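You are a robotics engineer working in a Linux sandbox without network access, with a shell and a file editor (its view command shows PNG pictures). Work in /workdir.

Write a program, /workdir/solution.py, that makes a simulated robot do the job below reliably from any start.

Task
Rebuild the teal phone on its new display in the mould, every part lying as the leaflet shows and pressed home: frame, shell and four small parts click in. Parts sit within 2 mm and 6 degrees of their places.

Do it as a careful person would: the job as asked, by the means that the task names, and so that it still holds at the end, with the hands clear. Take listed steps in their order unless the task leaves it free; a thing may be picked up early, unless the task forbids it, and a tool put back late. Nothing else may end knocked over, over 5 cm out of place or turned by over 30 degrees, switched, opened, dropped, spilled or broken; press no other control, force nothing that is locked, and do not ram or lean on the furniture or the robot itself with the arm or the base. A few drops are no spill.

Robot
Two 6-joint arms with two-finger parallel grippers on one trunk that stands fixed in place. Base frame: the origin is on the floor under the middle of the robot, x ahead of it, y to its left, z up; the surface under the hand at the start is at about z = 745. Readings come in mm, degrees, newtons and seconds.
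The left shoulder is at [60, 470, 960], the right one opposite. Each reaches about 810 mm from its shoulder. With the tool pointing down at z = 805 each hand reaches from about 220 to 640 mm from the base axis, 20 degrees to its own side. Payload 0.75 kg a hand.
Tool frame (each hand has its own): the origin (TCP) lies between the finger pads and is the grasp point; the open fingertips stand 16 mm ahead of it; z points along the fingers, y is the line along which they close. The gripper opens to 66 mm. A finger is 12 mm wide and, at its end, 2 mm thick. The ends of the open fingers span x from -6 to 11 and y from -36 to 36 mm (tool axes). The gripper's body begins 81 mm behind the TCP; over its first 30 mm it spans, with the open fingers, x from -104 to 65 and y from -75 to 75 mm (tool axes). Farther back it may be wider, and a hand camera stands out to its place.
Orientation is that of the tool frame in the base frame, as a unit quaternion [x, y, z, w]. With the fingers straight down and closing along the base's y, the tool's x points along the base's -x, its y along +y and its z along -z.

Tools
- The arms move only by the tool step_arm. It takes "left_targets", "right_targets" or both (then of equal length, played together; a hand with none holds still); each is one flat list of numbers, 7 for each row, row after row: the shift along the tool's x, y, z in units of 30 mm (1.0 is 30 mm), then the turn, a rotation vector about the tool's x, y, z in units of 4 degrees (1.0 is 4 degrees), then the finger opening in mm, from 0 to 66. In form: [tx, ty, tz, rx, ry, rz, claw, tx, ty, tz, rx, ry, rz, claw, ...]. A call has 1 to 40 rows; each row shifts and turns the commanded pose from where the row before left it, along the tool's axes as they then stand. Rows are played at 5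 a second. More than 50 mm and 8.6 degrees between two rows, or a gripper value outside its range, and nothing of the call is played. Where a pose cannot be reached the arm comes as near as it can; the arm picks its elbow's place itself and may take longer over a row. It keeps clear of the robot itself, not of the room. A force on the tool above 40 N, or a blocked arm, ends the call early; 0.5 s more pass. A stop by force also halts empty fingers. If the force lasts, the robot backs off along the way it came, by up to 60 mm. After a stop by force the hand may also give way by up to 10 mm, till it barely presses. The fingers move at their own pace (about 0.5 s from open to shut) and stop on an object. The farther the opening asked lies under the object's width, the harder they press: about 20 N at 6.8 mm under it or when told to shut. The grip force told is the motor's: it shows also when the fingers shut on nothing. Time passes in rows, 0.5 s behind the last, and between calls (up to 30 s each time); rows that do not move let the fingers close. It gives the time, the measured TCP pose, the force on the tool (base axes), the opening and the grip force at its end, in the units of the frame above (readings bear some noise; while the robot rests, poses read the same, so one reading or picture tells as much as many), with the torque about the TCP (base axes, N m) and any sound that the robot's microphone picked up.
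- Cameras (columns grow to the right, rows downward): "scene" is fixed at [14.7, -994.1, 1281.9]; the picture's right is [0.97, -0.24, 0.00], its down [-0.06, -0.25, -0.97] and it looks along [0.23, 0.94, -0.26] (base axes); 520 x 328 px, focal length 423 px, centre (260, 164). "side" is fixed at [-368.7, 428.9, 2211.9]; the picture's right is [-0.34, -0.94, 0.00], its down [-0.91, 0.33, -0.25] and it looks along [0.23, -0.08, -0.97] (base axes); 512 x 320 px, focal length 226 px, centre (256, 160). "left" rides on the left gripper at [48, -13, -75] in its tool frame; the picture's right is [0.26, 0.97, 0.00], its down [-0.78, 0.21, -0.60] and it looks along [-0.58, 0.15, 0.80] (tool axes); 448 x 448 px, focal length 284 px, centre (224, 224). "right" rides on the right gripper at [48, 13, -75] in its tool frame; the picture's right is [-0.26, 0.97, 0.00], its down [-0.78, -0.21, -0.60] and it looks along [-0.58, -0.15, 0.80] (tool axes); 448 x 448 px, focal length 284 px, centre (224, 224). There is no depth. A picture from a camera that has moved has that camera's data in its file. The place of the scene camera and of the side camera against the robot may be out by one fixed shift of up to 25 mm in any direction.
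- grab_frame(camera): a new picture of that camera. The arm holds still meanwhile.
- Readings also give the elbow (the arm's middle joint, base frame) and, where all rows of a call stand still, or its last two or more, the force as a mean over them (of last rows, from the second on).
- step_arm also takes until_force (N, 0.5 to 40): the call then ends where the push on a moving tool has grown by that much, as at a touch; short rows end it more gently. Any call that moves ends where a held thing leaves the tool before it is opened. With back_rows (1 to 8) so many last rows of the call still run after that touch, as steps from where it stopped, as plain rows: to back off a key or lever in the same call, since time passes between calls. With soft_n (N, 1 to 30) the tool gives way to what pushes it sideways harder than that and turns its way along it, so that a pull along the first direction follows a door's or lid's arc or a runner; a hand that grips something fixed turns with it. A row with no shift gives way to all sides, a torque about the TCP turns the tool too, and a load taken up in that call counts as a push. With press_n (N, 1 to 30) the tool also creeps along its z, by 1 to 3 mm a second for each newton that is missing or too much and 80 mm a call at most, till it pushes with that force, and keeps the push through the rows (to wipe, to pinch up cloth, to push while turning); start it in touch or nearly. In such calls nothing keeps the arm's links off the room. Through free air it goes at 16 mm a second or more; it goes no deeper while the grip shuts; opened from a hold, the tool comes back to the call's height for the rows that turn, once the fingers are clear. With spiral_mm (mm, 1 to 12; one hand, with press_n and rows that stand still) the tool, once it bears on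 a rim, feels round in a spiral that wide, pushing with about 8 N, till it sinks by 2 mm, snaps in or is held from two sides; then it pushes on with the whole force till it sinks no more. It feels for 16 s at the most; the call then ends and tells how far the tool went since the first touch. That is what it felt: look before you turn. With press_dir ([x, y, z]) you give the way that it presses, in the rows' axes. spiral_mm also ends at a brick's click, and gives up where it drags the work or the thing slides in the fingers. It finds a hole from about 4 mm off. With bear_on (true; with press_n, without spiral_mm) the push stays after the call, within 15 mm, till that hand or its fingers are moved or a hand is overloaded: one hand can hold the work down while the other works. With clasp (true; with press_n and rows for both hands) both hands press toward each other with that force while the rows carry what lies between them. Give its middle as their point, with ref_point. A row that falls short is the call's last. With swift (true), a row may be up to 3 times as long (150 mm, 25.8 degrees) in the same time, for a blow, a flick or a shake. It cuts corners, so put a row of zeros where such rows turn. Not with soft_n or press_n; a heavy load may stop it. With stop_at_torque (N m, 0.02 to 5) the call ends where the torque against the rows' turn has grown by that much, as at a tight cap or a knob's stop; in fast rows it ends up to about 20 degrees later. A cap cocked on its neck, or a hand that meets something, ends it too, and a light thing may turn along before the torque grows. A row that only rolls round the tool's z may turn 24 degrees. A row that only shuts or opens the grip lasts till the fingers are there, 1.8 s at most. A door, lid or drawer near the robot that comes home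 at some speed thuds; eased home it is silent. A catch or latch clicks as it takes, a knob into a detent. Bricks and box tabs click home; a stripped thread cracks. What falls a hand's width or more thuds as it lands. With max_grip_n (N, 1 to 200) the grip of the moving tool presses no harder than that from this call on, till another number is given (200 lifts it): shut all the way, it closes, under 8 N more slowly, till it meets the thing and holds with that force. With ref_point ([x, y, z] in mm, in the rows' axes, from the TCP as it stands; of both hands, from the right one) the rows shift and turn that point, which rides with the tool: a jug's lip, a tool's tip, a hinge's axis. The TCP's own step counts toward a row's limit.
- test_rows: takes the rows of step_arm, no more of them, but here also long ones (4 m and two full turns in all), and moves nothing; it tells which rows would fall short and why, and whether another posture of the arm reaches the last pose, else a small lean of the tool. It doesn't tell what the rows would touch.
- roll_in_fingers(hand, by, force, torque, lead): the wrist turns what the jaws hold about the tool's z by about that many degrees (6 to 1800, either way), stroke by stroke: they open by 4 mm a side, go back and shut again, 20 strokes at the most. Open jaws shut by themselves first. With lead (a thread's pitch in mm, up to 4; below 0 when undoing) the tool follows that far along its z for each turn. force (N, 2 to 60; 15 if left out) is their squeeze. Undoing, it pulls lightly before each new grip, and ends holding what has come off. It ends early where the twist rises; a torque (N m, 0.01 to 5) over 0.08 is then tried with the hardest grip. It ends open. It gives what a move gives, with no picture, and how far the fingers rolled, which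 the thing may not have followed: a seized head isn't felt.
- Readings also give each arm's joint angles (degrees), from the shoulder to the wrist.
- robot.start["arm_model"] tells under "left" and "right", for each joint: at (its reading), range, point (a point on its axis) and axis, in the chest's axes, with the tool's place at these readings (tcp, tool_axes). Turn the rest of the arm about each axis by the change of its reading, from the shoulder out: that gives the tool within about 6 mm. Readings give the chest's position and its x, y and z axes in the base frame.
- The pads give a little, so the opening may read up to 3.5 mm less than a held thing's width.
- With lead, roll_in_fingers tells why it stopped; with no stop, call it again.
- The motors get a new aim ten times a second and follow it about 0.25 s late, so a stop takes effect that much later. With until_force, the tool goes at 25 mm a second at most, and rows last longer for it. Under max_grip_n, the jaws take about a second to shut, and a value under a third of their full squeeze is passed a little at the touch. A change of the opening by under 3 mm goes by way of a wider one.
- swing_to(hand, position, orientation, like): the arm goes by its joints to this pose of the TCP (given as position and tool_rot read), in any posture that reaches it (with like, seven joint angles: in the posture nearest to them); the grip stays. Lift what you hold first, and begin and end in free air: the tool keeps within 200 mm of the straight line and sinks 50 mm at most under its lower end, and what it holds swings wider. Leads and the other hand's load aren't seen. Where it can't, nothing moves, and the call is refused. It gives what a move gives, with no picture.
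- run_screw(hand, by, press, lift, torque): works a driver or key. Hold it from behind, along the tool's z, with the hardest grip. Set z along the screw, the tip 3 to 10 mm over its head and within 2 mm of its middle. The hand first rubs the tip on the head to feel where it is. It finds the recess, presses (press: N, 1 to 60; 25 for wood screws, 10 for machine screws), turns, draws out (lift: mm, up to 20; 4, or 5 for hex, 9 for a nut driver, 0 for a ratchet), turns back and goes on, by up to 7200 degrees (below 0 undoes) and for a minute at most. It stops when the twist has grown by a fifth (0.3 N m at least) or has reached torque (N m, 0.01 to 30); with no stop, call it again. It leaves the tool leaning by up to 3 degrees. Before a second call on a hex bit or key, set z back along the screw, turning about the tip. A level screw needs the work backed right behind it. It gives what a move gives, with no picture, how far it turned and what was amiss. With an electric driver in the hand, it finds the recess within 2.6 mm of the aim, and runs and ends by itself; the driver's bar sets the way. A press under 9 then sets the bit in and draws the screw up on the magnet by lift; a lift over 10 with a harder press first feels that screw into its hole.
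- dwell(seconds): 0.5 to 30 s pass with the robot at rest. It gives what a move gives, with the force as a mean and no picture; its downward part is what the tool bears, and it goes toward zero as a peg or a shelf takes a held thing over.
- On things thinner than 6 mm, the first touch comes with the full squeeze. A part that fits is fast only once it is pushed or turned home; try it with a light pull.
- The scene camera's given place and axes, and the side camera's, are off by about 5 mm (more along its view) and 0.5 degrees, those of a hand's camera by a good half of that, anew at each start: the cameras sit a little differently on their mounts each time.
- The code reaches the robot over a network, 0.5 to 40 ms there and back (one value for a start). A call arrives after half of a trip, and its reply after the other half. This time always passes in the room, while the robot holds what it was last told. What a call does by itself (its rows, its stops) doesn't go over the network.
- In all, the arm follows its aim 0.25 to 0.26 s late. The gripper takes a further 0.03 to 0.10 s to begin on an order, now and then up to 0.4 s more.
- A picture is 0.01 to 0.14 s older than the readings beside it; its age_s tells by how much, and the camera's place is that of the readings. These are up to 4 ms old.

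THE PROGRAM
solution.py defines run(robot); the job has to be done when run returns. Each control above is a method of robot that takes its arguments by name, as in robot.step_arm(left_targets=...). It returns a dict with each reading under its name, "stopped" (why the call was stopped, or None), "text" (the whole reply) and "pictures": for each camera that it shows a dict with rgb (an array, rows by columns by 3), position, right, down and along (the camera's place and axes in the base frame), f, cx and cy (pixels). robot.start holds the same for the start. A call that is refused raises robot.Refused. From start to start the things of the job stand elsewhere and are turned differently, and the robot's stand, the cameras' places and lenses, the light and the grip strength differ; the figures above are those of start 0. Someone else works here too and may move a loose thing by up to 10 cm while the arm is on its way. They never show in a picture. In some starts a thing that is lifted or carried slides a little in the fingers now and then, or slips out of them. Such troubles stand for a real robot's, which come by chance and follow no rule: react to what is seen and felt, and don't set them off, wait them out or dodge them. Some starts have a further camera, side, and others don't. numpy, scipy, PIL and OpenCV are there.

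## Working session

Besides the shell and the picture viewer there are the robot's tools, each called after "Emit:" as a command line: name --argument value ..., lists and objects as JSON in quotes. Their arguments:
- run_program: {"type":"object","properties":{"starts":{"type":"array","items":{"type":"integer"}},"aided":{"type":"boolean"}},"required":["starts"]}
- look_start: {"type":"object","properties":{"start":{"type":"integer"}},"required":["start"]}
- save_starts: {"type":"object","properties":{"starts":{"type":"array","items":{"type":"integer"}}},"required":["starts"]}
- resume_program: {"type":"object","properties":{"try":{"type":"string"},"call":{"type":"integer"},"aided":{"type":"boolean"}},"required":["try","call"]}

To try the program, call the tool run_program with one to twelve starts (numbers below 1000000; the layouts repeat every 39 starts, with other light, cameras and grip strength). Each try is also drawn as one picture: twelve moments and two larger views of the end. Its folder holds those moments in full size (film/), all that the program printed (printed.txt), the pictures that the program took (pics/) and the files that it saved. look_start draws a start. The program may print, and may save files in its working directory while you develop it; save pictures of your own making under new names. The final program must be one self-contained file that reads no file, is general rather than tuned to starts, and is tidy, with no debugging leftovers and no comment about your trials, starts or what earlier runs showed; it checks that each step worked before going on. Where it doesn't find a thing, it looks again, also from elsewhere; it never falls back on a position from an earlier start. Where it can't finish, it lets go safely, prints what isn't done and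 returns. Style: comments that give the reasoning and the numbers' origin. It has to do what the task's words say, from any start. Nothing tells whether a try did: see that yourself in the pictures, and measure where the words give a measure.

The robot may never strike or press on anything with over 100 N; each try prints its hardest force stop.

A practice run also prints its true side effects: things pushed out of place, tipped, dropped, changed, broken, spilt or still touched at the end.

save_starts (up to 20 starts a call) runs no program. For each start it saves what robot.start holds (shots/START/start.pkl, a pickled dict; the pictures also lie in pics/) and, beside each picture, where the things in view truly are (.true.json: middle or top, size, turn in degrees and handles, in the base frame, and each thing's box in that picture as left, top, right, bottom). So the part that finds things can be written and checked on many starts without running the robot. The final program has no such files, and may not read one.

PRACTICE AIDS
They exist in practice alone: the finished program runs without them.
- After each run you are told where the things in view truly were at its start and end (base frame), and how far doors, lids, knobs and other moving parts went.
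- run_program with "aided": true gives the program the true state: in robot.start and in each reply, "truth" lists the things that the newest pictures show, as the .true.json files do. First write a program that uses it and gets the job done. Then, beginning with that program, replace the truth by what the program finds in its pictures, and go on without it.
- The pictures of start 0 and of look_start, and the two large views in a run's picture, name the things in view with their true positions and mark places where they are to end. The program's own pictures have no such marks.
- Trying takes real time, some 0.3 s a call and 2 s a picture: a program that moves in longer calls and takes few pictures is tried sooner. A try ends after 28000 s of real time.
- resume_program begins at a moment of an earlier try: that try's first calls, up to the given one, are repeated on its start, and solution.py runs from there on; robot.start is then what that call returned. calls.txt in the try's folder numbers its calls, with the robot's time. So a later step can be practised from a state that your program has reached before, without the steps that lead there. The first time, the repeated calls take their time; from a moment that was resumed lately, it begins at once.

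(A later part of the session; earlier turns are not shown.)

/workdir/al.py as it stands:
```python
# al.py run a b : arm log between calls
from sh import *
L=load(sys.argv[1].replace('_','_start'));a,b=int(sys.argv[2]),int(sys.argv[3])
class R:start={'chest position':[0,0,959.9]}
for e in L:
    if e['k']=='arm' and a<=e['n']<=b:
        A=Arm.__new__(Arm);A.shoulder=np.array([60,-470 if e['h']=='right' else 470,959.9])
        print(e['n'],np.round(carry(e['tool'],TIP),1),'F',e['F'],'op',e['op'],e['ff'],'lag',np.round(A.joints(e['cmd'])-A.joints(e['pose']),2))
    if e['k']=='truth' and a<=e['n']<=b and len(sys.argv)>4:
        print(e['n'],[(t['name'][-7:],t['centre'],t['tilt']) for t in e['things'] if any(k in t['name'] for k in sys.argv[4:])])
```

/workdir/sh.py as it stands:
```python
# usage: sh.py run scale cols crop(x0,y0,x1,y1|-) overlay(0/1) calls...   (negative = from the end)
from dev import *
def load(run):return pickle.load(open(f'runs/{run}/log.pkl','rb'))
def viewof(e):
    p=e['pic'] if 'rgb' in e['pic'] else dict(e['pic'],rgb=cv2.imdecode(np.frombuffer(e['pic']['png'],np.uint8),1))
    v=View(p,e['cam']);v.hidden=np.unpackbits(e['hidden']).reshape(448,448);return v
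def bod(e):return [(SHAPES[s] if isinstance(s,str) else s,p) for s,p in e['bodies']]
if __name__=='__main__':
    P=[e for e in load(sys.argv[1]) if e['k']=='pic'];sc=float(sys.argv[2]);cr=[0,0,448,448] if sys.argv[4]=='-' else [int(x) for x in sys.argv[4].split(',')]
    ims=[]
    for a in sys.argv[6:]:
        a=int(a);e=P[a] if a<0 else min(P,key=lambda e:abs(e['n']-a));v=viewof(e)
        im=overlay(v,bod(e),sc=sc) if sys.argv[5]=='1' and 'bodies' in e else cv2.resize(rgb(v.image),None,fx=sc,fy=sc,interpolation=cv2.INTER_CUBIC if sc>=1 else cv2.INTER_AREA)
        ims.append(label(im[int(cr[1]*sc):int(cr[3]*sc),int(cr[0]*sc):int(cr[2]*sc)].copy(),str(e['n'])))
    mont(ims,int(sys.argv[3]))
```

```bash
cd /workdir; awk '$1>=756 && $1<=840' runs/032_start0/log.txt | sed -E 's/(\.[0-9])[0-9]/\1/g' | cut -c1-210; python3 al.py 032_0 805 826
```

```text
756 762s fix mould 9 0.8 485 [0.0 -0.2 -0.3 -0.3 -0.0 0.1] sd [0.0 0.0 0.0 0.0 0.0 0.0]
756 762s phone 0.6 [-0.0 -0.0 -0.0 -0.0 -0.0 -0.0]
756 762s measure main 0.8 1116 [-0.2 0.0 0.0 -0.0 0.2 -0.5]
756 762s INSPECT main 0.8 [-0.2 0.0 0.0 -0.0 0.2 -0.5] 0.5 4 T [281.0, -4.0, 772.0] yaw -87.0 tilt 0 [770.0, 773.0]
756 762s DONE main
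756 762s grasp shield [0.0 0.0 0.5] -0.0 25.2 37.2 True None
756 762s goal [269.9 -1.7 769.0] -86.8
770 777s fix modules 9 0.9 247 [0.5 0.2 -0.0 0.0 0.2 -0.0] sd [0.0 0.0 0.1 0.0 0.0 0.0]
770 777s measure shield 0.8 95 [0.1 0.0 -0.0 0.0 -0.0 -0.0]
773 779s fix modules 9 0.8 297 [0.1 0.2 -0.1 0.1 0.1 0.0] sd [0.0 0.0 0.0 0.0 0.0 0.0]
773 779s measure shield 0.7 86 [-0.0 0.0 -0.0 -0.0 -0.0 -0.0]
779 784s at part shield [0.2 0.5 0.3 -0.0 0.0 0.0] -0.2 -4.7
781 785s fix modules 9 0.9 126 [0.1 -0.1 -0.1 0.2 0.1 0.1] sd [0.0 0.0 0.1 0.1 0.0 0.0]
781 785s gripped 0.1 [-0.0 -0.2 -0.1]
802 802s carried 17 z -1.1 0.4 xy 2.2
804 803s fix mould 9 0.9 428 [0.0 -0.0 0.2 0.1 -0.2 -0.1] sd [0.0 0.0 0.0 0.0 0.0 0.0]
804 803s measure shield 0.6 56 [-0.4 0.0 -0.0 -0.2 -1.1 -0.3]
804 803s measure shield 0.6 55 [-0.2 0.0 -0.0 -0.1 7.0 -0.4]
807 805s fix mould 9 0.9 397 [-0.0 0.1 -0.1 0.1 -0.1 0.0] sd [0.0 0.0 0.0 0.0 0.0 0.0]
807 805s measure shield 0.7 73 [-0.4 0.0 -0.0 -0.2 -1.2 -0.4]
807 805s measure shield 0.7 70 [-0.0 -0.0 0.1 -0.2 5.5 -0.4]
812 809s at lead shield [0.6 -0.1 1.4] -0.2
815 812s down [-0.2 0.0 0.7] 3.3
816 812s   push [-0.3 0.3 0.2] 9.4
817 813s relaxed [-0.3 0.3 0.3] -0.2
818 813s fix mould 9 0.7 282 [0.3 -0.0 0.0 0.1 -0.1 0.1] sd [0.0 0.0 0.0 0.0 0.0 0.0]
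818 813s measure shield 0.7 70 [-0.3 0.0 0.2 0.0 1.2 0.0]
818 813s measure shield 0.7 69 [-0.2 0.0 0.5 -0.0 1.4 0.0]
818 813s seen [-0.4 0.0 0.4] T [271.0, -1.0, 773.0] yaw -87.0 tilt 0 [772.0, 775.0]
819 814s TEXT ['heard: pop'] None
819 814s opened 6.9
824 820s fix mould 9 0.3 203 [-0.7 0.0 1.1 -0.1 0.4 -0.2] sd [0.0 0.0 0.0 0.0 0.1 0.0]
824 820s TROUBLE shield Trouble the mould is not where it was
827 827s sight mould 0.7 [284.1 -36.3 745.0] -86.3
827 827s fix mould 16 0.7 654 [-3.9 -2.3 -0.1 -0.1 -0.1 -0.0] sd [0.4 0.4 0.2 0.1 0.1 0.0]
829 829s fix mould 5 0.6 618 [0.4 -0.4 -0.1 0.0 -0.1 -0.0] sd [0.2 0.2 0.1 0.0 0.0 0.0]
831 834s fix mould 9 0.5 477 [-0.1 -0.9 0.6 -0.1 -0.4 0.0] sd [0.0 0.0 0.0 0.0 0.0 0.0]
833 838s fix mould 9 0.5 342 [1.3 -0.0 -0.0 -0.1 0.1 -0.0] sd [0.0 0.0 0.0 0.0 0.0 0.0]
835 842s fix mould 9 0.6 331 [-0.1 0.3 0.9 -0.1 0.2 -0.1] sd [0.0 0.0 0.0 0.0 0.0 0.0]
837 847s fix mould 9 0.3 209 [-0.6 0.3 0.9 -0.1 0.4 -0.0] sd [0.0 0.0 0.0 0.0 0.1 0.0]
837 847s TROUBLE shield Trouble the mould is not where it was
840 853s sight mould 0.7 [281.0 -36.4 745.0] -86.4
840 853s fix mould 16 0.7 677 [-0.9 -2.1 -0.1 -0.1 -0.0 0.1] sd [0.4 0.4 0.2 0.1 0.1 0.0]
805 [276.3   1.7 791.6] F [ 4.3 11.1 -2.4] op 25.3 7.6 lag [ 0.04 -2.22 -0.09  0.16 -0.09 -0.01]
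806 [275.2   0.5 786.2] F [1.3 1.8 1.9] op 25.3 7.8 lag [ 0.16 -0.5   0.29  0.16 -0.52  0.09]
808 [273.4  -0.2 782.8] F [0.  1.  2.7] op 25.3 7.3 lag [ 0.14 -0.47  0.29  0.16 -0.56  0.08]
809 [272.1  -1.5 778.6] F [1.5 1.6 3. ] op 25.3 7.6 lag [ 0.16 -0.4   0.12  0.16 -0.45  0.1 ]
810 [270.3  -1.4 774.9] F [0.  1.4 2.8] op 25.3 7.6 lag [ 0.08 -0.41  0.21  0.16 -0.53  0.02]
811 [270.2  -1.5 772.4] F [1.8 1.3 2.4] op 25.3 7.4 lag [ 0.08 -0.54  0.36  0.16 -0.55  0.01]
812 [269.7  -3.  770.8] F [0.8 2.5 2.5] op 25.3 7.5 lag [ 0.05 -0.47  0.08  0.29 -0.37 -0.08]
813 [269.7  -2.9 770.6] F [ 0.5 -0.7  4.2] op 25.3 7.7 lag [ 0.1  -0.35  0.09  0.16 -0.47  0.03]
814 [269.8  -2.2 770.2] F [1.4 0.2 4.7] op 25.3 7.4 lag [ 0.05 -0.23  0.04  0.25 -0.32 -0.07]
815 [269.8  -2.1 770.1] F [-0.1 -1.1  6. ] op 25.3 7.4 lag [ 0.1  -0.15  0.08  0.12 -0.41  0.05]
816 [270.2  -2.  769.6] F [ 2.1  4.4 12.1] op 25.4 7.6 lag [ 0.11  0.    0.11  0.18 -0.21  0.03]
817 [270.2  -2.  769.7] F [ 0.2 -1.2  2.5] op 25.3 7.9 lag [ 0.   -1.3  -0.36 -0.   -0.02  0.  ]
819 [270.3  -1.6 770.5] F [ 0.8  0.9 -0.8] op 32.2 0.2 lag [-0.04 -1.22 -0.29  0.17 -0.1  -0.05]
820 [270.5  -1.1 774.1] F [ 3.6  8.6 -3.8] op 32.0 0.1 lag [-0.01 -2.12 -0.24  0.08 -0.03  0.11]
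821 [270.4  -1.3 776.4] F [ 1.9  4.7 -4.4] op 32.0 0.1 lag [-0.01 -2.25 -0.26  0.08  0.08  0.12]
822 [270.6  -1.4 792.3] F [ 0.5  0.7 -4.5] op 32.0 0.1 lag [-0.01 -2.19 -0.68  0.16 -0.01 -0.08]
823 [293.2  -0.8 792.4] F [ -7.1 -10.7   1.3] op 65.9 0.2 lag [-0.2  -0.24 -1.09  0.35  0.53 -0.04]
825 [289.6  -7.  796.8] F [-2.1 -3.6 -3.2] op 65.9 0.1 lag [ 0.04 -1.84 -0.43 -0.02 -0.12  0.18]
826 [231.8 -90.4 975.9] F [5.3 7.8 1.4] op 65.9 0.0 lag [ 0.11 -1.66 -0.02 -0.12 -0.23  0.14]
```

```bash
cd /workdir; for r in runs/02[5-9]* runs/03*; do grep -B2 -A1 "pop" $r/log.txt 2>/dev/null | grep -v "fix \|measure" | sed -E 's/(\.[0-9])[0-9]/\1/g' | cut -c1-110 | sed "s|^|${r#runs/} |"; done | head -120
```

```text
026_start0 465 511s touch shield (0, 0) [1.0 0.6 1.3] [2.0 2.9 8.4]
026_start0 466 512s TEXT ['heard: snap, pop'] None
026_start0 466 512s   press 3 [1.1 0.7 0.1] [3.0 5.9 12.9]
026_start12 470 515s touch shield (0, 0) [0.5 -0.0 2.0] [-0.7 -1.0 7.8]
026_start12 471 515s TEXT ['heard: snap, pop'] None
026_start12 471 515s   press 3 [0.5 0.2 0.6] [2.1 3.7 12.9]
026_start2 515 556s TEXT ['heard: pop'] None
026_start2 515 556s touch cam (0, 0) [0.6 0.8 -0.0] [1.3 2.8 9.3]
026_start2 --
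026_start2 609 649s at lead speaker [-0.3 -0.0 0.9 0.8 0.0 0.3]
026_start2 611 650s down [-0.6 0.3 -0.1 0.9 0.2 0.3] [0.2 0.7 9.3] 2.2
026_start2 612 667s TEXT ['the right tool went since the first touch: [-0.3, -0.3, -0.5]', 'heard: pop'] None
026_start2 612 667s spiral [-0.2 -0.0 -0.6 0.7 0.0 0.7] [-3.5 -5.8 5.9] 18.5
026_start2 --
026_start2 876 948s touch glass (0, 0) [0.4 -0.1 0.1] [1.7 0.9 6.9]
026_start2 877 949s TEXT ['heard: pop'] None
026_start2 877 949s   press 3 [0.5 0.0 -0.3] [1.4 1.3 11.4]
028_start2 436 436s touch shield [1.1 0.2 -1.4] 5.5
028_start2 437 437s   press [1.0 0.2 -1.4] 6.4
028_start2 438 438s TEXT ['heard: snap, pop'] None
028_start2 438 438s   press [1.0 0.0 -1.4] 6.9
028_start44 381 388s touch shield [0.0 -0.3 -0.3] 5.4
028_start44 382 389s   press [0.0 -0.1 -0.4] 6.4
028_start44 383 390s TEXT ['heard: snap, pop'] None
028_start44 383 390s   press [0.3 -0.0 -1.7] 10.2
030_start12 938 1061s seen [-0.2 0.0 1.5] T [283.0, -83.0, 773.0] yaw -86.0 tilt 4 [770.0, 776.0]
030_start12 939 1062s TEXT ['heard: pop'] None
030_start12 939 1062s opened 7.1
030_start5 929 1172s seen [0.0 -0.5 0.4] T [305.0, 5.0, 774.0] yaw -88.0 tilt 0 [771.0, 776.0]
030_start5 930 1173s TEXT ['heard: pop'] None
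030_start5 930 1173s opened 7.0
031_start12 1183 1409s TEXT ['heard: snap'] None
031_start12 1183 1409s touch glass [0.3 0.5 -0.6] 6.1
031_start12 1184 1411s TEXT ['heard: pop'] None
031_start29 726 708s touch shield [0.0 1.1 -0.5] 5.2
031_start29 727 709s   press [0.1 1.1 -0.7] 5.2
031_start29 728 710s TEXT ['heard: snap, pop'] None
031_start29 728 710s   press [0.0 0.4 -1.7] 3.8
031_start42 1697 2466s TEXT ['heard: snap'] None
031_start42 1697 2466s   push [0.5 0.3 -1.7] 6.0
031_start42 1698 2468s TEXT ['heard: pop'] None
031_start42 1698 2468s relaxed [0.6 0.2 -1.7] -0.2
031_start42 --
031_start42 1789 2632s at lead glass [0.4 -0.0 0.8] -0.6
031_start42 1792 2636s TEXT ['heard: snap, pop'] None
031_start42 1793 2638s TEXT ['heard: snap'] None
031_start42 --
031_start42 1803 2657s DONE glass
031_start42 1817 2686s TEXT ['heard: pop'] None
031_start42 1817 2686s slide mould -5 0.2 58.3
031_start45 613 543s INSPECT shield 0.9 [-0.4 0.0 1.1 -0.4 -0.9 -0.3] 0.5 1.4 T [288.0, 8.0, 774.0] yaw -87.0 tilt 0 [773.
031_start45 621 550s touch shield [-0.3 0.7 -0.0] 4.8
031_start45 622 551s TEXT ['heard: snap, pop'] None
031_start45 622 551s   press [-0.2 0.7 -1.2] 7.3
031_start45 --
031_start45 691 614s seen [-0.0 -0.4 0.0] T [310.0, 12.0, 774.0] yaw -87.0 tilt 0 [772.0, 776.0]
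031_start45 692 616s TEXT ['heard: pop'] None
031_start45 692 616s opened 6.8
031_start8 943 1544s TEXT ['heard: pop'] None
031_start8 943 1544s slide mould 0 0.3 57.6
032_start0 818 813s seen [-0.4 0.0 0.4] T [271.0, -1.0, 773.0] yaw -87.0 tilt 0 [772.0, 775.0]
032_start0 819 814s TEXT ['heard: pop'] None
032_start0 819 814s opened 6.9
032_start2 733 751s gripped -1.1 [0.6 0.4 0.0]
032_start2 734 752s TROUBLE ear Astray [279.5 17.8 770.5]
032_start40 941 975s TEXT ['heard: snap'] None
032_start40 941 975s   press 9.5
032_start40 942 976s TEXT ['heard: pop'] None
032_start5 1237 1256s TEXT ['heard: snap'] None
032_start5 1237 1256s down [-0.3 0.1 0.4] 5.8
032_start5 1238 1257s TEXT ['heard: pop'] None
032_start5 1238 1257s relaxed [-0.4 0.1 0.5] 0.3
032_start6 1184 1231s touch shield [0.3 0.6 -0.1] 5.6
032_start6 1185 1232s   press 7.1
032_start6 1186 1232s TEXT ['heard: snap, pop'] None
032_start6 1186 1232s   press 6.5
```

```bash
cd /workdir; cat src/b_arm.py src/c_model.py src/d_things.py
```

```text
# ---------------------------------------------------------------- the arms

# Link lengths and joint ranges as robot.start['arm_model'] gives them; all joints are counted as on the right arm.
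UPPER_ARM, FOREARM, HAND = np.array([59.55, 0, 300]), 300, 199.7
LOWEST, HIGHEST = np.array([-175, -104, 2, -175, -105, -175]), np.array([175, 70, 178, 175, 126, 175])
STIFFNESS = np.array([1.5, 4.6, 3.9, 0.3, 0.8, 0.2])  # N m for each degree that a joint trails its command
STICTION = np.array([0.13, 0.87, 0.3, 0.1, 0.15, 0.15])  # degrees that its command must lead before a joint turns
DOWN = turn((0, 180, 0))


class Trouble(Exception):
    """A step can't be finished as planned."""


class Astray(Trouble):
    """The part in work has slipped or isn't where it was; the argument is its last known pose."""


class Stuck(Exception):
    """A step can't be finished at all."""


class Arm:
    """One arm as its readings tell it, and the pose it was last commanded to."""

    def __init__(self, robot, side):
        self.robot, self.side = robot, side
        self.mirror = 1 if side == 'right' else -1
        self.shoulder = np.array(robot.start['chest position']) + (60, -470 * self.mirror, 0)
        self.grip, self.clicks = 66, 0  # clicks: clips heard taking, less those heard letting go
        self.part = self.held = self.span = None  # the part in the fingers, its pose in the tool, and the opening then
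        self.note(robot.start)
        self.command = self.pose

    def note(self, reply):
        name = self.side + '_'
        self.pose = pose(reply[name + 'position'], Rotation.from_quat(reply[name + 'tool_rot']).as_matrix())
        self.force, self.opening = np.array(reply[name + 'contact_force']), reply[name + 'opening']
        self.listen(reply)

    def listen(self, reply):
        heard = ' '.join(line for line in reply['text'].split('\n') if line.startswith('heard'))
        self.clicks += heard.count('snap') - heard.count('pop')

    def order(self, control, **arguments):
        """Make a move, take in the reply, and raise what went wrong."""
        try:
            reply = control(**arguments)
        except self.robot.Refused as refusal:
            self.command = self.pose
            raise Trouble(str(refusal)) from None
        self.note(reply)
        stopped = reply.get('stopped') or ''
        if stopped:
            self.command = self.pose
        if self.part and ('left the tool' in stopped or self.opening < self.span - 2.5):
            self.part = None
            raise Astray(self.pose @ self.held)
        if stopped and 'left the tool' not in stopped:
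            raise Trouble(stopped)

    def forward(self, joints):
        """The tool's pose at these joint angles."""
        upper = pose(self.shoulder, turn((0, 0, joints[0])) @ turn((0, joints[1], 0)))
        wrist = pose((0, 0, FOREARM), Rotation.from_euler('ZYZ', joints[3:], degrees=True).as_matrix())
        return upper @ pose(UPPER_ARM, turn((0, joints[2], 0))) @ wrist @ flat(z=HAND)

    def gearing(self, joints, point):
        """How the tool shifts at this point, and turns, for a degree of each joint."""
        back = inv(self.forward(joints)) @ pose(point)
        return np.array([twist(pose(-point) @ self.forward(joints + k) @ back) * 100 for k in np.eye(6) / 100]).T

    def joints(self, tool):
        """Joint angles for a tool pose, elbow up."""
        wrist = tool[:3, 3] - HAND * tool[:3, 2] - self.shoulder
        upper, crank = norm(UPPER_ARM), np.arctan2(UPPER_ARM[0], UPPER_ARM[2])
        cosine = (wrist @ wrist - upper ** 2 - FOREARM ** 2) / (2 * upper * FOREARM)
        if cosine > 1:
            raise Trouble('out of reach')
        bend = np.arccos(cosine)
        rise = np.arctan2(norm(wrist[:2]), wrist[2]) - np.arctan2(FOREARM * np.sin(bend), upper + FOREARM * cosine)
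        waist, shoulder, elbow = np.degrees([np.arctan2(wrist[1], wrist[0]), rise - crank, bend + crank])
        forearm = turn((0, 0, waist)) @ turn((0, shoulder + elbow, 0))
        return np.r_[waist, shoulder, elbow, Rotation.from_matrix(forearm.T @ tool[:3, :3]).as_euler('ZYZ', degrees=True)]

    def weightless(self, joints):
        """The command that holds the joints at these angles with no help from their friction."""
        upper, fore, hand = np.sin(np.radians([joints[1] + 11, joints[1] + joints[2], joints[1] + joints[2] + joints[4]]))
        return joints - (0, 1.6 * upper, 0.42 * fore, 0, 0.3 * hand, 0)  # degrees that each link sags when level

    def spare(self, tool):
        """How far (mm) the wrist stays within the arm's stretch; small too where a joint nears its end."""
        stretch = norm(UPPER_ARM) + FOREARM - norm(tool[:3, 3] - HAND * tool[:3, 2] - self.shoulder)
        if stretch <= 0:
            return stretch
        joints = self.joints(tool)
        return min(stretch, 4 * min((joints - LOWEST).min(), (HIGHEST - joints).min(), joints[4] - 8))

    def outward(self, point):
        """The level direction from the shoulder to a point."""
        way = (point - self.shoulder) * (1, 1, 0)
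        return way / norm(way)

    def play(self, poses, **options):
        """Command these poses, a row each."""
        rows = []
        for step in poses:
            rows += [*twist(inv(self.command) @ step) / (30, 30, 30, 4, 4, 4), self.grip]
            self.command = step
        for k in range(0, len(rows), 7 * 40):
            self.order(self.robot.step_arm, **{self.side + '_targets': [float(x) for x in rows[k:k + 7 * 40]]}, **options)

    def line(self, goal, pace=45):
        """Rows along a straight line from the present command, at most pace mm and 7 degrees each."""
        start = self.command
        change, wrist = inv(start) @ goal, self.joints(goal)[5] - self.joints(start)[5]
        roll = np.degrees(np.arctan2(change[1, 0] - change[0, 1], change[0, 0] + change[1, 1]))
        roll = wrist + wrap(roll - wrist)  # the way round that keeps the last joint in its range
        shift, tilt = goal[:3, 3] - start[:3, 3], turn_of(goal @ flat(yaw=-roll) @ inv(start))
        count = int(np.ceil(max(norm(shift) / pace, (norm(tilt) + abs(roll)) / 7.5, 1)))
        return [pose(start[:3, 3] + shift * k, turn(tilt * k) @ start[:3, :3] @ turn((0, 0, roll * k)))
                for k in np.arange(1, count + 1) / count]

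    def swing(self, goal):
        """Go to a pose by the joints. This hits their angles several times more exactly than rows do."""
        like = np.insert(self.joints(goal) * (self.mirror, 1, 1, self.mirror, 1, self.mirror), 2, 0)
        self.command = goal
        self.order(self.robot.swing_to, hand=self.side, position=goal[:3, 3].tolist(), like=like.tolist(),
                   orientation=Rotation.from_matrix(goal[:3, :3]).as_quat().tolist())
# ---------------------------------------------------------------- shapes


def outline(x, y, length, width, radius, spacing=None):
    """Points round a rounded rectangle, anticlockwise, with their outward normals.

    Without spacing these are the polygon's corners; with it, evenly spread samples of its edge."""
    radius = min(radius, length / 2, width / 2)
    half = np.array([length / 2 - radius, width / 2 - radius])
    corners = half * np.array([[1, 1], [-1, 1], [-1, -1], [1, -1], [1, 1]])
    points, normals = [], []
    for k in range(4):
        if spacing:
            arc = round(radius * np.pi / 2 / spacing + 0.2)
            side = round(norm(corners[k + 1] - corners[k]) / spacing)
            angles = k + (np.arange(arc) + 0.5) / max(arc, 1)
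            steps = (np.arange(side) + 1) / (side + 1)
        else:
            angles, steps = k + np.linspace(0, 1, 6 if radius else 1), []
        for angle, step in [(a, 0) for a in angles] + [(k + 1, s) for s in steps]:
            normal = np.array([np.cos(angle * np.pi / 2), np.sin(angle * np.pi / 2)])
            points.append(corners[k] + step * (corners[k + 1] - corners[k]) + radius * normal)
            normals.append(normal)
    return np.reshape(points, (-1, 2)) + (x, y), np.reshape(normals, (-1, 2))


def lifted(points, z):
    return np.c_[points, np.full(len(points), float(z))]


def lattice(length, width, spacing):
    """Points spread evenly over a rectangle round the origin."""
    x, y = ((np.arange(n) + 0.5) / n * side - side / 2 for side in (length, width) for n in [max(1, round(side / spacing))])
    return np.stack(np.meshgrid(x, y, indexing='ij'), -1).reshape(-1, 2)


class Slab:
    """An upright block with a rounded-rectangle plan; with wall it is a rim round a pocket.

    edges names the edges that are crisp enough to measure on: t(op), f(oot), i(nner top), j (inner foot)."""

    def __init__(self, x, y, length, width, radius, z0, z1, top, side=None, wall=0, edges='t'):
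        self.plan, self.z0, self.z1, self.wall, self.edges = (x, y, length, width, radius), z0, z1, wall, edges
        self.top, self.side = top, side or tuple(0.55 * c for c in top)
        inner = (x, y, length - 2 * wall, width - 2 * wall, max(radius - wall, 0.01 * radius))
        outer = outline(*self.plan)[0]
        self.corners, self.radius = np.r_[lifted(outer, z0), lifted(outer, z1)], np.hypot(length, width) / 2
        self.lids, self.flanks = [lifted(outer, z1)], []
        rings = [outer]
        if wall:
            hole = outline(*inner)[0]
            rings.append(hole[::-1])
            self.lids = [lifted([outer[k - 1], outer[k], hole[k], hole[k - 1]], z1) for k in range(len(outer))]
        if z1 > z0:
            self.flanks = [np.r_[lifted([r[k - 1], r[k]], z0), lifted([r[k], r[k - 1]], z1)]
                           for r in rings for k in range(len(r))]
        spacing = np.clip((length + width) / 30, 1.2, 3)
        samples = [np.zeros((0, 7))]
        for kind in edges:
            points, normals = outline(*(inner if kind in 'ij' else self.plan), spacing)
            normals = -normals if kind in 'ij' else normals
            foot = kind in 'fj'
            samples.append(np.c_[lifted(points, z0 if foot else z1), lifted(normals, 0), np.full(len(points), foot)])
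        self.samples = np.concatenate(samples)

    def covers(self, points):
        x, y, length, width, radius = self.plan
        beyond = np.abs(points - (x, y)) - (length / 2 - radius, width / 2 - radius)
        distance = norm(np.maximum(beyond, 0), axis=-1) + np.minimum(beyond.max(-1), 0) - radius
        return (distance <= 0) & (distance > -(self.wall or np.inf))


GREEN, BLUE, BEIGE = (74, 115, 71), (90, 120, 145), (160, 154, 138)
METAL, GREY, DARK, BLACK = (170, 172, 170), (130, 132, 132), (54, 55, 55), (25, 25, 25)
RED, ORANGE, YELLOW, GOLD, TEAL = (132, 48, 43), (168, 105, 56), (192, 155, 48), (165, 138, 68), (44, 98, 104)
BOARD, NAVY, PALE, IVORY = (51, 90, 60), (50, 62, 102), (170, 173, 172), (185, 184, 167)


def mark(x, y, length, width, z, colour, radius=0, edges='t'):
    return Slab(x, y, length, width, radius, z, z, colour, edges=edges)


def disc(x, y, diameter, z, colour, edges='t'):
    return mark(x, y, diameter, diameter, z, colour, diameter / 2, edges)


SHAPES = dict(
    display=[Slab(0, 0, 128.2, 59, 7.1, 0, 1.3, BLACK, BLACK, edges='f'), mark(0, 0, 125.9, 56.4, 1.3, METAL, 5.7),
             mark(6, -4, 72.4, 8, 1.3, ORANGE), mark(51.3, 1, 18.2, 38.2, 1.3, (215, 140, 95)),
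             mark(-33.2, -4, 6, 10.2, 1.3, YELLOW), mark(51.7, 10.1, 9, 12.1, 1.3, (70, 120, 170))],
    frame=[Slab(0, 0, 128.1, 59, 7, 0, 0.9, BLACK, BLACK), mark(0, 0, 120.1, 52.3, 0.9, GREY, 1),
           mark(8.2, 0, 55.6, 52, 0.9, PALE, edges=''), mark(48.2, 0, 24.8, 52.4, 0.9, DARK),
           mark(-34.85, -9.1, 12, 13.1, 0.9, ORANGE), mark(-33.6, 18.35, 4.75, 5.15, 0.9, (160, 142, 40)),
           mark(8.5, 10.45, 36.2, 5.3, 0.9, (200, 204, 208)), mark(8.5, -10.45, 36.2, 5.3, 0.9, (200, 204, 208)),
           Slab(0, 0, 125.2, 55.85, 4.8, 0.9, 1.95, BLACK, BLACK, wall=1.7, edges='i')],
    shell=[Slab(0, 0, 127.9, 59, 7.1, 0, 6, TEAL, edges='tf'), disc(-39.5, 0.1, 4.1, 6, IVORY),
           disc(-39.5, 14, 13.7, 7.15, DARK)],
    vib=[Slab(0, 0, 8.3, 8.3, 4.15, 0, 3.3, METAL), disc(0, 0, 6.2, 3.7, (49, 85, 145))],
    ear=[Slab(0, 0, 6.6, 13.5, 0, 0, 2.85, METAL), mark(0, 0, 4, 10.9, 3.4, RED)],
    selfie=[Slab(0, 0, 8.1, 8.1, 0, 0, 2.85, (45, 45, 45)), disc(0, 0, 3, 4.6, (30, 36, 56))],
    jack=[Slab(0, 0, 13.5, 6.45, 0, 0, 4, IVORY, (150, 150, 135)), mark(5.55, 0, 2.35, 5.9, 4, DARK)],
    cam=[Slab(0, 0, 11, 11, 0, 0, 2.85, GOLD), Slab(0, 0, 8.15, 8.15, 4.075, 2.85, 4, (50, 50, 52), BLACK)],
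    shield=[Slab(0, 0, 17.3, 25.2, 0, 0, 2, METAL), mark(0, 0, 11.95, 19.95, 2.35, ORANGE)],
    speaker=[Slab(0, 0, 18.9, 13, 0, 0, 4.2, (45, 45, 45)), mark(0, 0, 13, 9, 4.2, METAL)],
    glass=[Slab(0, 0, 12, 12, 6, 0, 2.45, METAL), disc(0, 0, 10.6, 2.6, BLACK)],
    main=[Slab(0, 0, 27.8, 50.1, 0, 0, 1, BOARD, edges='tf'),
          disc(9.95, 21.05, 5.3, 1, (205, 180, 110)), disc(9.95, -21.05, 5.3, 1, (205, 180, 110)),
          disc(9.95, 21.05, 2.4, 1, DARK, ''), disc(9.95, -21.05, 2.4, 1, DARK, ''),
          Slab(-5.1, 14.05, 14.1, 14.1, 0, 1, 1.3, (140, 145, 120), wall=1.4, edges='ti'),
          Slab(10.2, 0, 3.2, 11.8, 0, 1, 2.4, DARK), Slab(-3, -9, 14.4, 22.25, 0, 1, 2.25, METAL),
          mark(-3.1, -3.5, 12.1, 9, 2.4, DARK), mark(-3.1, -14.2, 12.1, 9.45, 2.4, DARK)],
    charge=[Slab(0, 0, 19.9, 21.9, 0, 0, 0.8, NAVY, edges='tf'),
            disc(-6, 7.1, 5.6, 0.8, (190, 165, 105)), disc(-6, -6.9, 5.6, 0.8, (190, 165, 105)),
            disc(-6, 7.1, 2.6, 0.8, DARK, ''), disc(-6, -6.9, 2.6, 0.8, DARK, ''),
            Slab(0.2, 6.6, 3.4, 3.1, 0, 0.8, 1.7, GOLD), Slab(6.35, -2.1, 6.7, 8.2, 0, 0.8, 3.35, METAL)],
    batt=[Slab(0, 0, 52.9, 43.2, 0, 0, 4.55, (50, 50, 50)), mark(-22.5, 0, 7.3, 41.5, 4.55, YELLOW)],
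    modules=[Slab(0, 0, 206, 204, 6, 0, 4.25, BLUE, edges='tf')],
    panels=[Slab(0, 0, 150, 262, 6, 0, 4.05, BEIGE, edges='tf')],
    mould=[Slab(0, 0, 176, 106, 6, 0, 13.6, METAL, (60, 85, 55)), Slab(0, 0, 116.2, 44.1, 0, 13.6, 22, RED, (35, 18, 15))],
)

# Where the parts wait on their rests (the rests' own axes); all lie on pedestals whose tops are 13 mm up.
WAITING = dict(
    panels=dict(display=(0, -90), frame=(0, 0), shell=(0, 90)),
    modules=dict(vib=(-78, -78), ear=(-32, -78), selfie=(14, -78), jack=(66, -78), cam=(-78, -22), shield=(-26, -22),
                 speaker=(28, -22), glass=(80, -22), main=(-72, 56), charge=(-16, 56), batt=(58, 56)),
    mould={})
STATIONS = list(WAITING)
PEDESTAL, TABLE = 13, 745
MAT = np.array([(215, -430), (660, 620)])  # the free table: from its near edge to the leaflet, and to the next bench
OVERHANG = np.array([42, 25])  # how far the gripper's body may stand out over that; the robot's platform begins at x = 165

# Pedestals and posts are not measured on: they only hide things and stand in the way.
SHAPES['modules'] += [Slab(*at, *((18.5, 16.5) if part == 'shield' else np.multiply(SHAPES[part][0].plan[2:4], 0.8)),
                           0, 4.2, PEDESTAL, BLUE, edges='') for part, at in WAITING['modules'].items()]
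SHAPES['panels'] += [Slab(x, y, 8, 44, 0, 4.05, PEDESTAL, BEIGE, edges='')
                     for _, y in WAITING['panels'].values() for x in (-46, 46)]
SHAPES['posts'] = [Slab(x * i, y * j, *size, 0, 13.6, 27.5, GREY, edges='')
                   for x, y, *size in ((50, 33, 12, 6), (67.4, 16, 6, 12)) for i in (-1, 1) for j in (-1, 1)]


# Turns after which a part looks the same again.
REPEATS = dict(vib=1, glass=1, selfie=90, cam=90, ear=180, shield=180, speaker=180)


def corners(part, place):
    return carry(place, np.concatenate([slab.corners for slab in SHAPES[part]]))


def radius(thing):
    return SHAPES[thing][0].radius



def half_size(part):
    """Half the sides of the box round a part."""
    return np.r_[SHAPES[part][0].plan[2:4], max(slab.z1 for slab in SHAPES[part])] / 2


def on_mat(points, margin=0):
    return np.all((points[..., :2] > MAT[0] + margin) & (points[..., :2] < MAT[1] - margin), -1)


# A part that doesn't lie face up, as a plain block. inside: the part's pose in it; on its side, its face looks along x.
Block = namedtuple('Block', 'slab on_side inside')


def as_block(part, place):
    """The block for a part that lies so, and the block's upright pose."""
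    body, half, face = SHAPES[part][0], half_size(part), place[:3, 2]
    middle, on_side = carry(place, half * (0, 0, 1)), face[2] > -0.7
    if on_side:
        k = np.abs(place[2, :2]).argmax()
        up = (0, 0, 1) - face[2] * face if body.plan[4] else place[:3, k] * place[2, k]  # a disc stands any way round
        axes, half = np.c_[face, np.cross(up, face) / norm(up), up / norm(up)], half[[2, 1 - k, k]]
    else:
        axes = place[:3, :3] * (1, -1, -1)
    slab = Slab(0, 0, *2 * half[:2], 0 if on_side else body.plan[4], 0, 2 * half[2], body.top)
    upright = pose(middle, axes) @ flat(z=-half[2])
    return Block(slab, on_side, inv(upright) @ place), upright
```

```bash
cd /workdir; awk '$1>=660 && $1<=775' runs/032_start2/log.txt | grep -v "^[0-9]* [0-9]*s fix" | sed -E 's/(\.[0-9])[0-9]/\1/g' | cut -c1-190; python3 al.py 032_2 718 740 ear
```

```text
668 685s phone 0.7 [-0.0 -0.0 -0.0 0.0 -0.0 0.0]
668 685s measure ear 0.8 190 [0.6 0.0 0.8 0.7 -5.4 0.9]
668 685s INSPECT ear 0.8 [0.6 0.0 0.8 0.7 -5.4 0.9] 0.7 4 T [283.0, 12.0, 773.0] yaw -86.0 tilt 13 [770.0, 775.0]
668 685s AGAIN ear [0.5 0.6]
668 685s grasp ear [0.0 0.0 1.7] -90.0 6.6 18.6 True None
668 685s goal [277.9 11.9 768.4] -86.9
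674 694s measure ear 0.9 54 [-0.4 -0.0 -0.0 -0.0 0.0 0.0]
677 696s measure ear 0.9 52 [-0.0 0.0 -0.0 -0.0 0.0 0.1]
683 701s at part ear [0.2 -0.2 -0.2 0.1 -0.0 -0.0] 0.2 -3.8
685 702s gripped -0.2 [-0.9 -0.4 -0.0]
690 706s carried 1 z 0.0 0.0 xy 0.4
692 707s measure ear 0.3 6 [0.0 0.1 0.0 -0.1 0.0 -0.0]
692 707s measure ear 0.3 6 [-0.0 0.1 0.0 -0.1 0.0 -0.0]
695 709s measure ear 0.5 9 [-0.0 0.4 0.1 0.5 -0.0 0.0]
695 709s measure ear 0.6 11 [0.0 0.3 0.6 5.0 -0.0 0.0]
700 713s at lead ear [-0.2 -0.0 1.2] -1.1
703 715s down [-0.6 -0.3 -0.1] 3.5
704 716s relaxed [-0.1 -0.7 0.1] -3.7
705 716s measure ear 0.5 8 [-0.0 0.3 0.0 -0.3 0.0 -0.0]
705 716s measure ear 0.5 10 [0.0 0.3 1.6 5.3 0.0 0.0]
705 716s seen [0.1 -0.2 -0.2] T [282.0, 12.0, 773.0] yaw -86.0 tilt 4 [771.0, 775.0]
706 717s opened 7.1
716 734s phone 0.7 [0.0 -0.0 -0.0 -0.0 -0.0 -0.0]
716 734s measure ear 0.9 208 [-0.2 -1.2 0.8 -5.6 6.3 0.2]
716 734s INSPECT ear 0.9 [-0.2 -1.2 0.8 -5.6 6.3 0.2] 1.2 4 T [282.0, 12.0, 773.0] yaw -86.0 tilt 6 [770.0, 775.0]
716 734s AGAIN ear [0.1 0.6]
716 734s grasp ear [0.0 0.0 1.7] -90.0 6.6 18.6 True None
716 734s goal [278.0 10.4 768.1] -86.9
722 744s measure ear 0.8 47 [0.2 0.3 -0.0 -0.0 0.0 1.0]
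725 745s measure ear 0.7 42 [0.0 0.0 -0.0 -0.0 0.0 -0.0]
731 750s at part ear [-0.1 0.3 -0.3 0.0 -0.2 -0.0] 0.3 -4.1
733 751s gripped -1.1 [0.6 0.4 0.0]
734 752s TEXT ['heard: pop', 'stopped (right hand): the held thing left the tool; the commanded pose is now the measured one'] stopped (right hand): the held thing left the tool; the command
734 752s TROUBLE ear Astray [279.5 17.8 770.5]
739 758s guess ear 3.5 [250.8 6.4 772.3] -176.6 176.1 T [282.0, 12.0, 772.0] yaw -87.0 tilt 1 [770.0, 774.0]
743 771s close ear 2.6 [253.6 -1.5 771.8] -150.9 167.2
743 771s measure ear 0.1 10 [0.8 0.6 -0.3 0.4 1.3 -9.7]
743 771s guess ear 2.8 [251.7 -6.1 772.5] -177.6 173.0 T [282.0, 12.0, 772.0] yaw -87.0 tilt 1 [770.0, 774.0]
747 792s close ear 3.8 [255.5 -11.3 771.5] -176.9 180.0
747 792s measure ear 0.3 24 [1.1 0.2 0.5 -0.2 3.1 1.5]
747 792s STRAY ear mould [254.3 -11.6 768.1] [0.0 0.0 0.0] -175.4 False T [282.0, 12.0, 772.0] yaw -87.0 tilt 1 [770.0, 774.0]
747 792s grasp ear [0.0 0.0 1.3] -90.0 6.6 18.6 False None
747 792s goal [322.9 -185.0 743.6] -90.0
759 826s measure ear 0.2 6 [0.6 1.9 0.0 -0.0 0.0 1.0]
762 828s measure ear 0.3 13 [0.7 1.7 0.0 0.0 0.0 -1.9]
769 833s at part ear [-0.3 -0.1 0.7 -0.0 0.1 -1.8] -0.2 -3.9
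770 835s MISSED 0.0
773 837s TROUBLE ear Astray [253.5 -13.9 768.1]
718 [('arpiece', [282.0, 12.0, 773.0], 6)]
719 [304.5  -9.2 823. ] F [-4.4 -6.7  0.8] op 66.3 0.2 lag [-0.01 -0.73 -0.29 -0.1   0.16  0.05]
720 [('arpiece', [282.0, 12.0, 773.0], 6)]
721 [284.9  15.  799. ] F [-3.2 -6.1  1. ] op 19.2 0.0 lag [ 0.09 -0.1  -1.34 -0.01  0.41  0.18]
722 [('arpiece', [282.0, 12.0, 773.0], 6)]
723 [284.3  14.2 792.9] F [1.1 0.6 2.4] op 19.2 0.1 lag [ 0.08 -0.52  0.27  0.21 -0.42 -0.36]
724 [281.8  12.8 785.5] F [-0.7  0.4  2.8] op 19.2 0.1 lag [ 0.1  -0.45  0.06  0.32 -0.23 -0.2 ]
725 [('arpiece', [282.0, 12.0, 773.0], 6)]
726 [280.2  11.7 782. ] F [0.8 1.4 2. ] op 19.2 0.0 lag [ 0.14 -0.44  0.1   0.2  -0.33  0.01]
727 [279.   11.2 777.9] F [-0.2  1.   2.5] op 19.2 0.1 lag [ 0.09 -0.42  0.02  0.32 -0.23 -0.1 ]
728 [277.9  10.4 773.8] F [0.4 0.5 2.4] op 19.2 0.1 lag [ 0.1  -0.41 -0.03  0.32 -0.18 -0.09]
729 [277.3  10.2 772.2] F [0.8 0.6 3.2] op 19.2 0.0 lag [ 0.12 -0.52  0.18  0.26 -0.45 -0.05]
730 [277.2  10.5 771. ] F [0.9 0.8 2.9] op 19.2 0.0 lag [ 0.13 -0.54  0.17  0.21 -0.3  -0.01]
731 [277.1  10.4 771. ] F [-0.3 -0.7 -1.6] op 19.2 0.0 lag [-0.01 -1.33 -0.43  0.    0.01 -0.01]
732 [277.4  10.2 771.1] F [-0.2 -1.3  0.7] op 5.5 2.0 lag [ 0.01 -1.39 -0.27  0.05 -0.18 -0.01]
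733 [('arpiece', [282.0, 12.0, 772.0], 1)]
734 [277.6  10.8 771.1] F [1.1 4.7 0.7] op 0.1 15.4 lag [-0.02 -2.67 -0.23  0.12  0.3  -0.07]
735 [273.2   2.4 791.5] F [ 0.1  1.  -5. ] op 0.1 15.7 lag [ 0.01 -2.15 -0.83 -0.15  0.27 -0.04]
736 [241.6  17.6 822.9] F [ 3.6  9.2 -2.4] op 65.9 0.0 lag [ 0.05 -2.32  0.02  0.01 -0.13  0.07]
737 []
738 [303.5 -10.1 827.7] F [-2.  -4.8 -1.3] op 65.9 0.0 lag [-0.1  -0.93 -0.58 -0.07 -0.18 -0.01]
739 []
740 [238.9  10.  797.4] F [0.2 1.6 2.5] op 65.9 0.1 lag [ 0.02 -0.65  0.27  0.03 -0.26  0.47]
```

```bash
cd /workdir; awk '$1>=200 && $1<=275' runs/032_start43/log.txt | sed -E 's/(\.[0-9])[0-9]/\1/g' | cut -c1-190; python3 al.py 032_43 222 258 frame display | cut -c1-150
```

```text
211 209s carried 26 z -1.5 0.7 xy 1.8
213 210s fix mould 9 1.0 24 [0.2 -0.0 0.0 -0.0 -0.0 0.1] sd [0.1 0.3 0.3 0.1 0.1 0.1]
213 210s measure frame 0.8 306 [0.1 0.1 -0.1 0.6 0.1 0.1]
213 210s measure frame 0.8 309 [0.1 0.2 -0.2 0.6 0.1 0.1]
216 212s fix mould 9 1.0 65 [0.0 -0.2 0.0 0.0 -0.0 -0.1] sd [0.1 0.3 0.0 0.1 0.1 0.0]
216 212s measure frame 0.8 297 [0.1 0.2 -0.4 0.1 0.1 0.1]
216 212s measure frame 0.8 293 [0.2 0.2 -0.4 0.1 0.1 0.1]
221 216s at lead frame [-0.5 -0.3 3.6] -0.1
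223 218s down [0.2 -0.0 1.5] 4.0
224 219s   push [0.2 0.0 1.4] 5.7
225 219s   push [-0.1 -0.0 -0.5] 3.7
226 220s   push [-0.7 -0.3 -2.8] 4.1
227 221s   push [-1.5 -0.3 -5.2] 2.6
228 222s relaxed [-1.7 -0.3 -5.6] -3.3
229 222s fix mould 9 0.8 80 [0.0 -0.6 0.3 0.0 -0.0 -0.0] sd [0.0 0.2 0.0 0.0 0.1 0.0]
229 222s measure frame 0.1 41 [0.1 -0.2 0.3 -0.2 -3.6 -0.2]
229 222s measure frame 0.6 212 [-1.2 0.2 5.9 0.4 0.0 -0.0]
229 222s seen [-2.3 -0.3 -5.8] T [291.0, -41.0, 773.0] yaw -88.0 tilt 0 [770.0, 775.0]
233 224s fix mould 9 1.0 65 [-0.0 0.0 -0.0 0.0 -0.0 -0.0] sd [0.1 0.3 0.0 0.0 0.1 0.0]
233 224s measure frame 0.1 54 [-0.0 -0.1 0.3 -0.1 -4.6 -0.0]
233 224s measure frame 0.6 222 [-0.6 0.2 5.7 0.1 0.3 -0.1]
236 227s fix mould 9 0.9 63 [0.0 0.3 -0.0 -0.0 -0.0 0.1] sd [0.1 0.3 0.0 0.1 0.1 0.0]
236 227s measure frame 0.1 60 [-0.0 -0.1 0.3 -0.2 -4.8 -0.0]
236 227s measure frame 0.6 220 [-0.2 0.2 5.6 -0.0 0.5 -0.1]
241 231s at lead frame [-0.0 -0.2 3.7] -0.7
244 234s down [-0.1 -0.2 -0.7] -0.5
245 234s   push [-1.7 -0.4 -4.4] -1.6
246 235s   push [-2.1 -0.4 -5.4] 1.4
247 236s   push [-2.2 -0.4 -5.8] 1.8
248 236s   push [-2.2 -0.3 -5.9] 3.2
249 237s relaxed [-2.1 -0.3 -5.8] -3.8
250 237s fix mould 9 0.8 80 [0.0 -0.3 0.2 0.1 -0.0 -0.0] sd [0.0 0.2 0.0 0.0 0.1 0.0]
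250 237s measure frame 0.0 33 [0.0 -0.3 0.2 -0.2 -2.7 -0.3]
250 237s measure frame 0.6 217 [-1.4 0.2 6.3 0.2 0.0 0.0]
250 237s seen [-2.5 -0.3 -6.1] T [291.0, -41.0, 773.0] yaw -88.0 tilt 0 [770.0, 775.0]
253 240s fix mould 9 0.9 65 [0.3 0.0 -0.1 0.0 -0.0 0.0] sd [0.1 0.3 0.0 0.0 0.1 0.0]
253 240s measure frame 0.1 61 [-0.0 -0.1 0.3 -0.1 -5.0 0.1]
253 240s measure frame 0.6 220 [-0.4 0.2 6.0 -0.1 0.3 0.0]
256 242s fix mould 9 0.3 22 [-0.1 0.1 -0.0 0.0 0.0 0.0] sd [0.1 0.3 0.2 0.1 0.1 0.1]
256 242s TROUBLE frame Trouble the mould is not where it was
259 245s sight mould 0.3 [440.0 81.7 745.0] -64.1
261 247s sight mould 0.3 [575.0 318.0 745.0] -40.1
263 250s sight mould 0.3 [386.0 172.7 745.0] -64.1
265 252s sight mould 0.3 [521.0 403.0 745.0] -40.1
267 255s sight mould 0.3 [374.0 -18.3 745.0] -72.1
269 257s sight mould 0.3 [293.0 -40.0 745.0] -88.1
271 259s sight mould 0.3 [513.0 108.7 745.0] -56.1
273 261s sight mould 0.4 [765.0 312.0 745.0] -120.1
273 261s TROUBLE frame Trouble the mould was not found
222 [292.5 -37.9 768.6] F [0.5 2.4 3.8] op 58.7 4.9 lag [-0.09 -0.4  -0.04 -0.28 -0.34 -0.05]
223 [292.7 -38.1 768.2] F [ 1.4 -2.4  6.1] op 58.7 5.0 lag [-0.06 -0.15 -0.27 -0.36 -0.14  0.01]
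224 [292.8 -38.1 768.1] F [ 0.7 -2.   7.8] op 58.7 5.6 lag [-0.07  0.01 -0.14 -0.34 -0.13  0.16]
225 [292.6 -37.8 766.1] F [-1.3  4.7  5.8] op 59.1 6.1 lag [-0.1   0.25 -0.55 -0.23  0.49  0.25]
226 [292.3 -37.1 763.8] F [ 1.  -3.9  6.2] op 59.1 5.6 lag [-0.19  0.13 -0.31  0.05  0.37  0.07]
227 [292.3 -36.3 761.5] F [-2.7  6.9  4.7] op 59.1 5.9 lag [-0.11  0.06 -0.18 -0.22  0.38  0.09]
228 [292.3 -36.1 761.1] F [ 1.5 -4.8 -1.2] op 58.7 5.9 lag [-0.02 -1.55 -0.31  0.04 -0.11 -0.04]
229 [('display', [291.0, -41.0, 768.0], 0), ('d frame', [291.0, -41.0, 773.0], 0), ('y mould', [291.0, -42.0, 758.0], 0)]
230 [292.8 -36.5 764.1] F [ 4.3 -7.  -4.7] op 58.7 5.1 lag [-0.01 -2.5  -0.24 -0.05  0.07  0.01]
231 [293.3 -37.2 769.3] F [  4.4 -10.6  -4.1] op 58.7 5.7 lag [-0.02 -2.29 -0.41 -0.07  0.34  0.02]
232 [292.7 -36.4 782.9] F [ 1.1 -0.7 -4.9] op 58.7 4.9 lag [-0.02 -2.44 -0.77 -0.01  0.08 -0.07]
233 [('display', [291.0, -42.0, 790.0], 0), ('d frame', [291.0, -42.0, 795.0], 0), ('y mould', [291.0, -42.0, 758.0], 0)]
234 [298.1 -39.8 791.5] F [-5.3 10.1  0.6] op 58.7 5.7 lag [ 0.11 -0.35 -1.07  0.14  0.34 -0.19]
235 [296.  -39.6 784. ] F [-0.5  1.6  2.2] op 58.7 5.9 lag [-0.07 -0.51 -0.26 -0.03 -0.04  0.24]
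236 [('display', [294.0, -45.0, 791.0], 1), ('d frame', [294.0, -45.0, 796.0], 1), ('y mould', [291.0, -42.0, 758.0], 0)]
237 [295.3 -39.1 781.2] F [ 1.5 -1.4  1.9] op 58.7 5.2 lag [-0.06 -0.59  0.12 -0.1  -0.48  0.2 ]
238 [295.1 -38.8 778.1] F [-0.5 -1.5  2.8] op 58.7 5.3 lag [-0.1  -0.51  0.14 -0.15 -0.48  0.26]
239 [294.1 -38.7 773.9] F [-0.9 -1.2  2.4] op 58.7 5.9 lag [-0.11 -0.64  0.35 -0.15 -0.56  0.25]
240 [292.6 -38.2 771.3] F [ 1.3 -1.2  2.3] op 58.7 5.4 lag [-0.05 -0.59  0.16 -0.15 -0.41  0.3 ]
241 [292.5 -38.  770.3] F [ 0.6 -1.   1.5] op 58.7 5.0 lag [-0.05 -0.57  0.09 -0.15 -0.37  0.3 ]
242 [292.4 -37.9 768.5] F [ 0.6 -1.3  2.2] op 58.7 5.6 lag [-0.06 -0.48  0.07 -0.15 -0.44  0.3 ]
243 [292.5 -37.9 766.1] F [0.6 0.1 1.3] op 58.7 5.4 lag [-0.07 -0.57  0.08 -0.15 -0.37  0.29]
244 [292.4 -37.9 765.8] F [ 0.6 -0.6  1.7] op 58.7 5.2 lag [-0.06 -0.5   0.08 -0.15 -0.42  0.3 ]
245 [292.2 -36.3 762.1] F [ 2.4 -1.3  0.6] op 58.7 5.8 lag [-0.08 -0.43 -0.35 -0.19  0.07  0.29]
246 [292.2 -35.9 761.1] F [-2.4  6.9  3.6] op 58.7 5.1 lag [-0.1  -0.25 -0.44 -0.17  0.27  0.1 ]
247 [292.2 -35.8 760.7] F [-3.3  7.7  4. ] op 58.7 5.4 lag [-0.11 -0.17 -0.2  -0.11  0.14  0.07]
248 [292.3 -35.8 760.6] F [ 1.3 -1.   5.4] op 58.7 5.2 lag [-0.12 -0.01 -0.07 -0.08  0.14  0.06]
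249 [292.3 -35.9 760.7] F [-1.1  0.7 -1.6] op 58.7 5.3 lag [ 0.   -1.47 -0.35 -0.   -0.04  0.01]
250 [('display', [291.0, -41.0, 768.0], 0), ('d frame', [291.0, -41.0, 773.0], 0), ('y mould', [291.0, -42.0, 758.0], 0)]
251 [292.6 -36.4 764.8] F [  6.1 -12.3  -3.4] op 58.7 5.6 lag [-0.   -2.3  -0.33  0.02  0.11 -0.  ]
252 [292.9 -36.1 782.3] F [ 0.7 -2.4 -2.8] op 58.7 5.0 lag [-0.04 -2.54 -0.6   0.04 -0.05 -0.04]
253 [('display', [291.0, -42.0, 790.0], 0), ('d frame', [291.0, -42.0, 795.0], 0), ('y mould', [291.0, -42.0, 758.0], 0)]
254 [298.2 -40.6 791.7] F [-5.3 10.9  0.1] op 58.7 6.0 lag [ 0.19 -0.68 -0.39 -0.17 -0.15  0.31]
255 [297.2 -39.2 785.4] F [ 1.8 -2.4  1.5] op 58.7 5.3 lag [-0.17 -0.79  0.09 -0.15 -0.46  0.05]
256 [('display', [296.0, -45.0, 793.0], 0), ('d frame', [296.0, -44.0, 797.0], 0), ('y mould', [291.0, -42.0, 758.0], 0)]
257 [293.6 -31.2 789.7] F [-0.5 -0.5 -3.6] op 58.7 5.4 lag [ 0.01 -2.17 -0.82  0.04  0.31 -0.13]
258 [252.3  14.8 965.9] F [  4.9 -11.2   0.7] op 58.7 5.5 lag [-0.33 -1.56 -0.91  0.06  0.35 -0.45]
```

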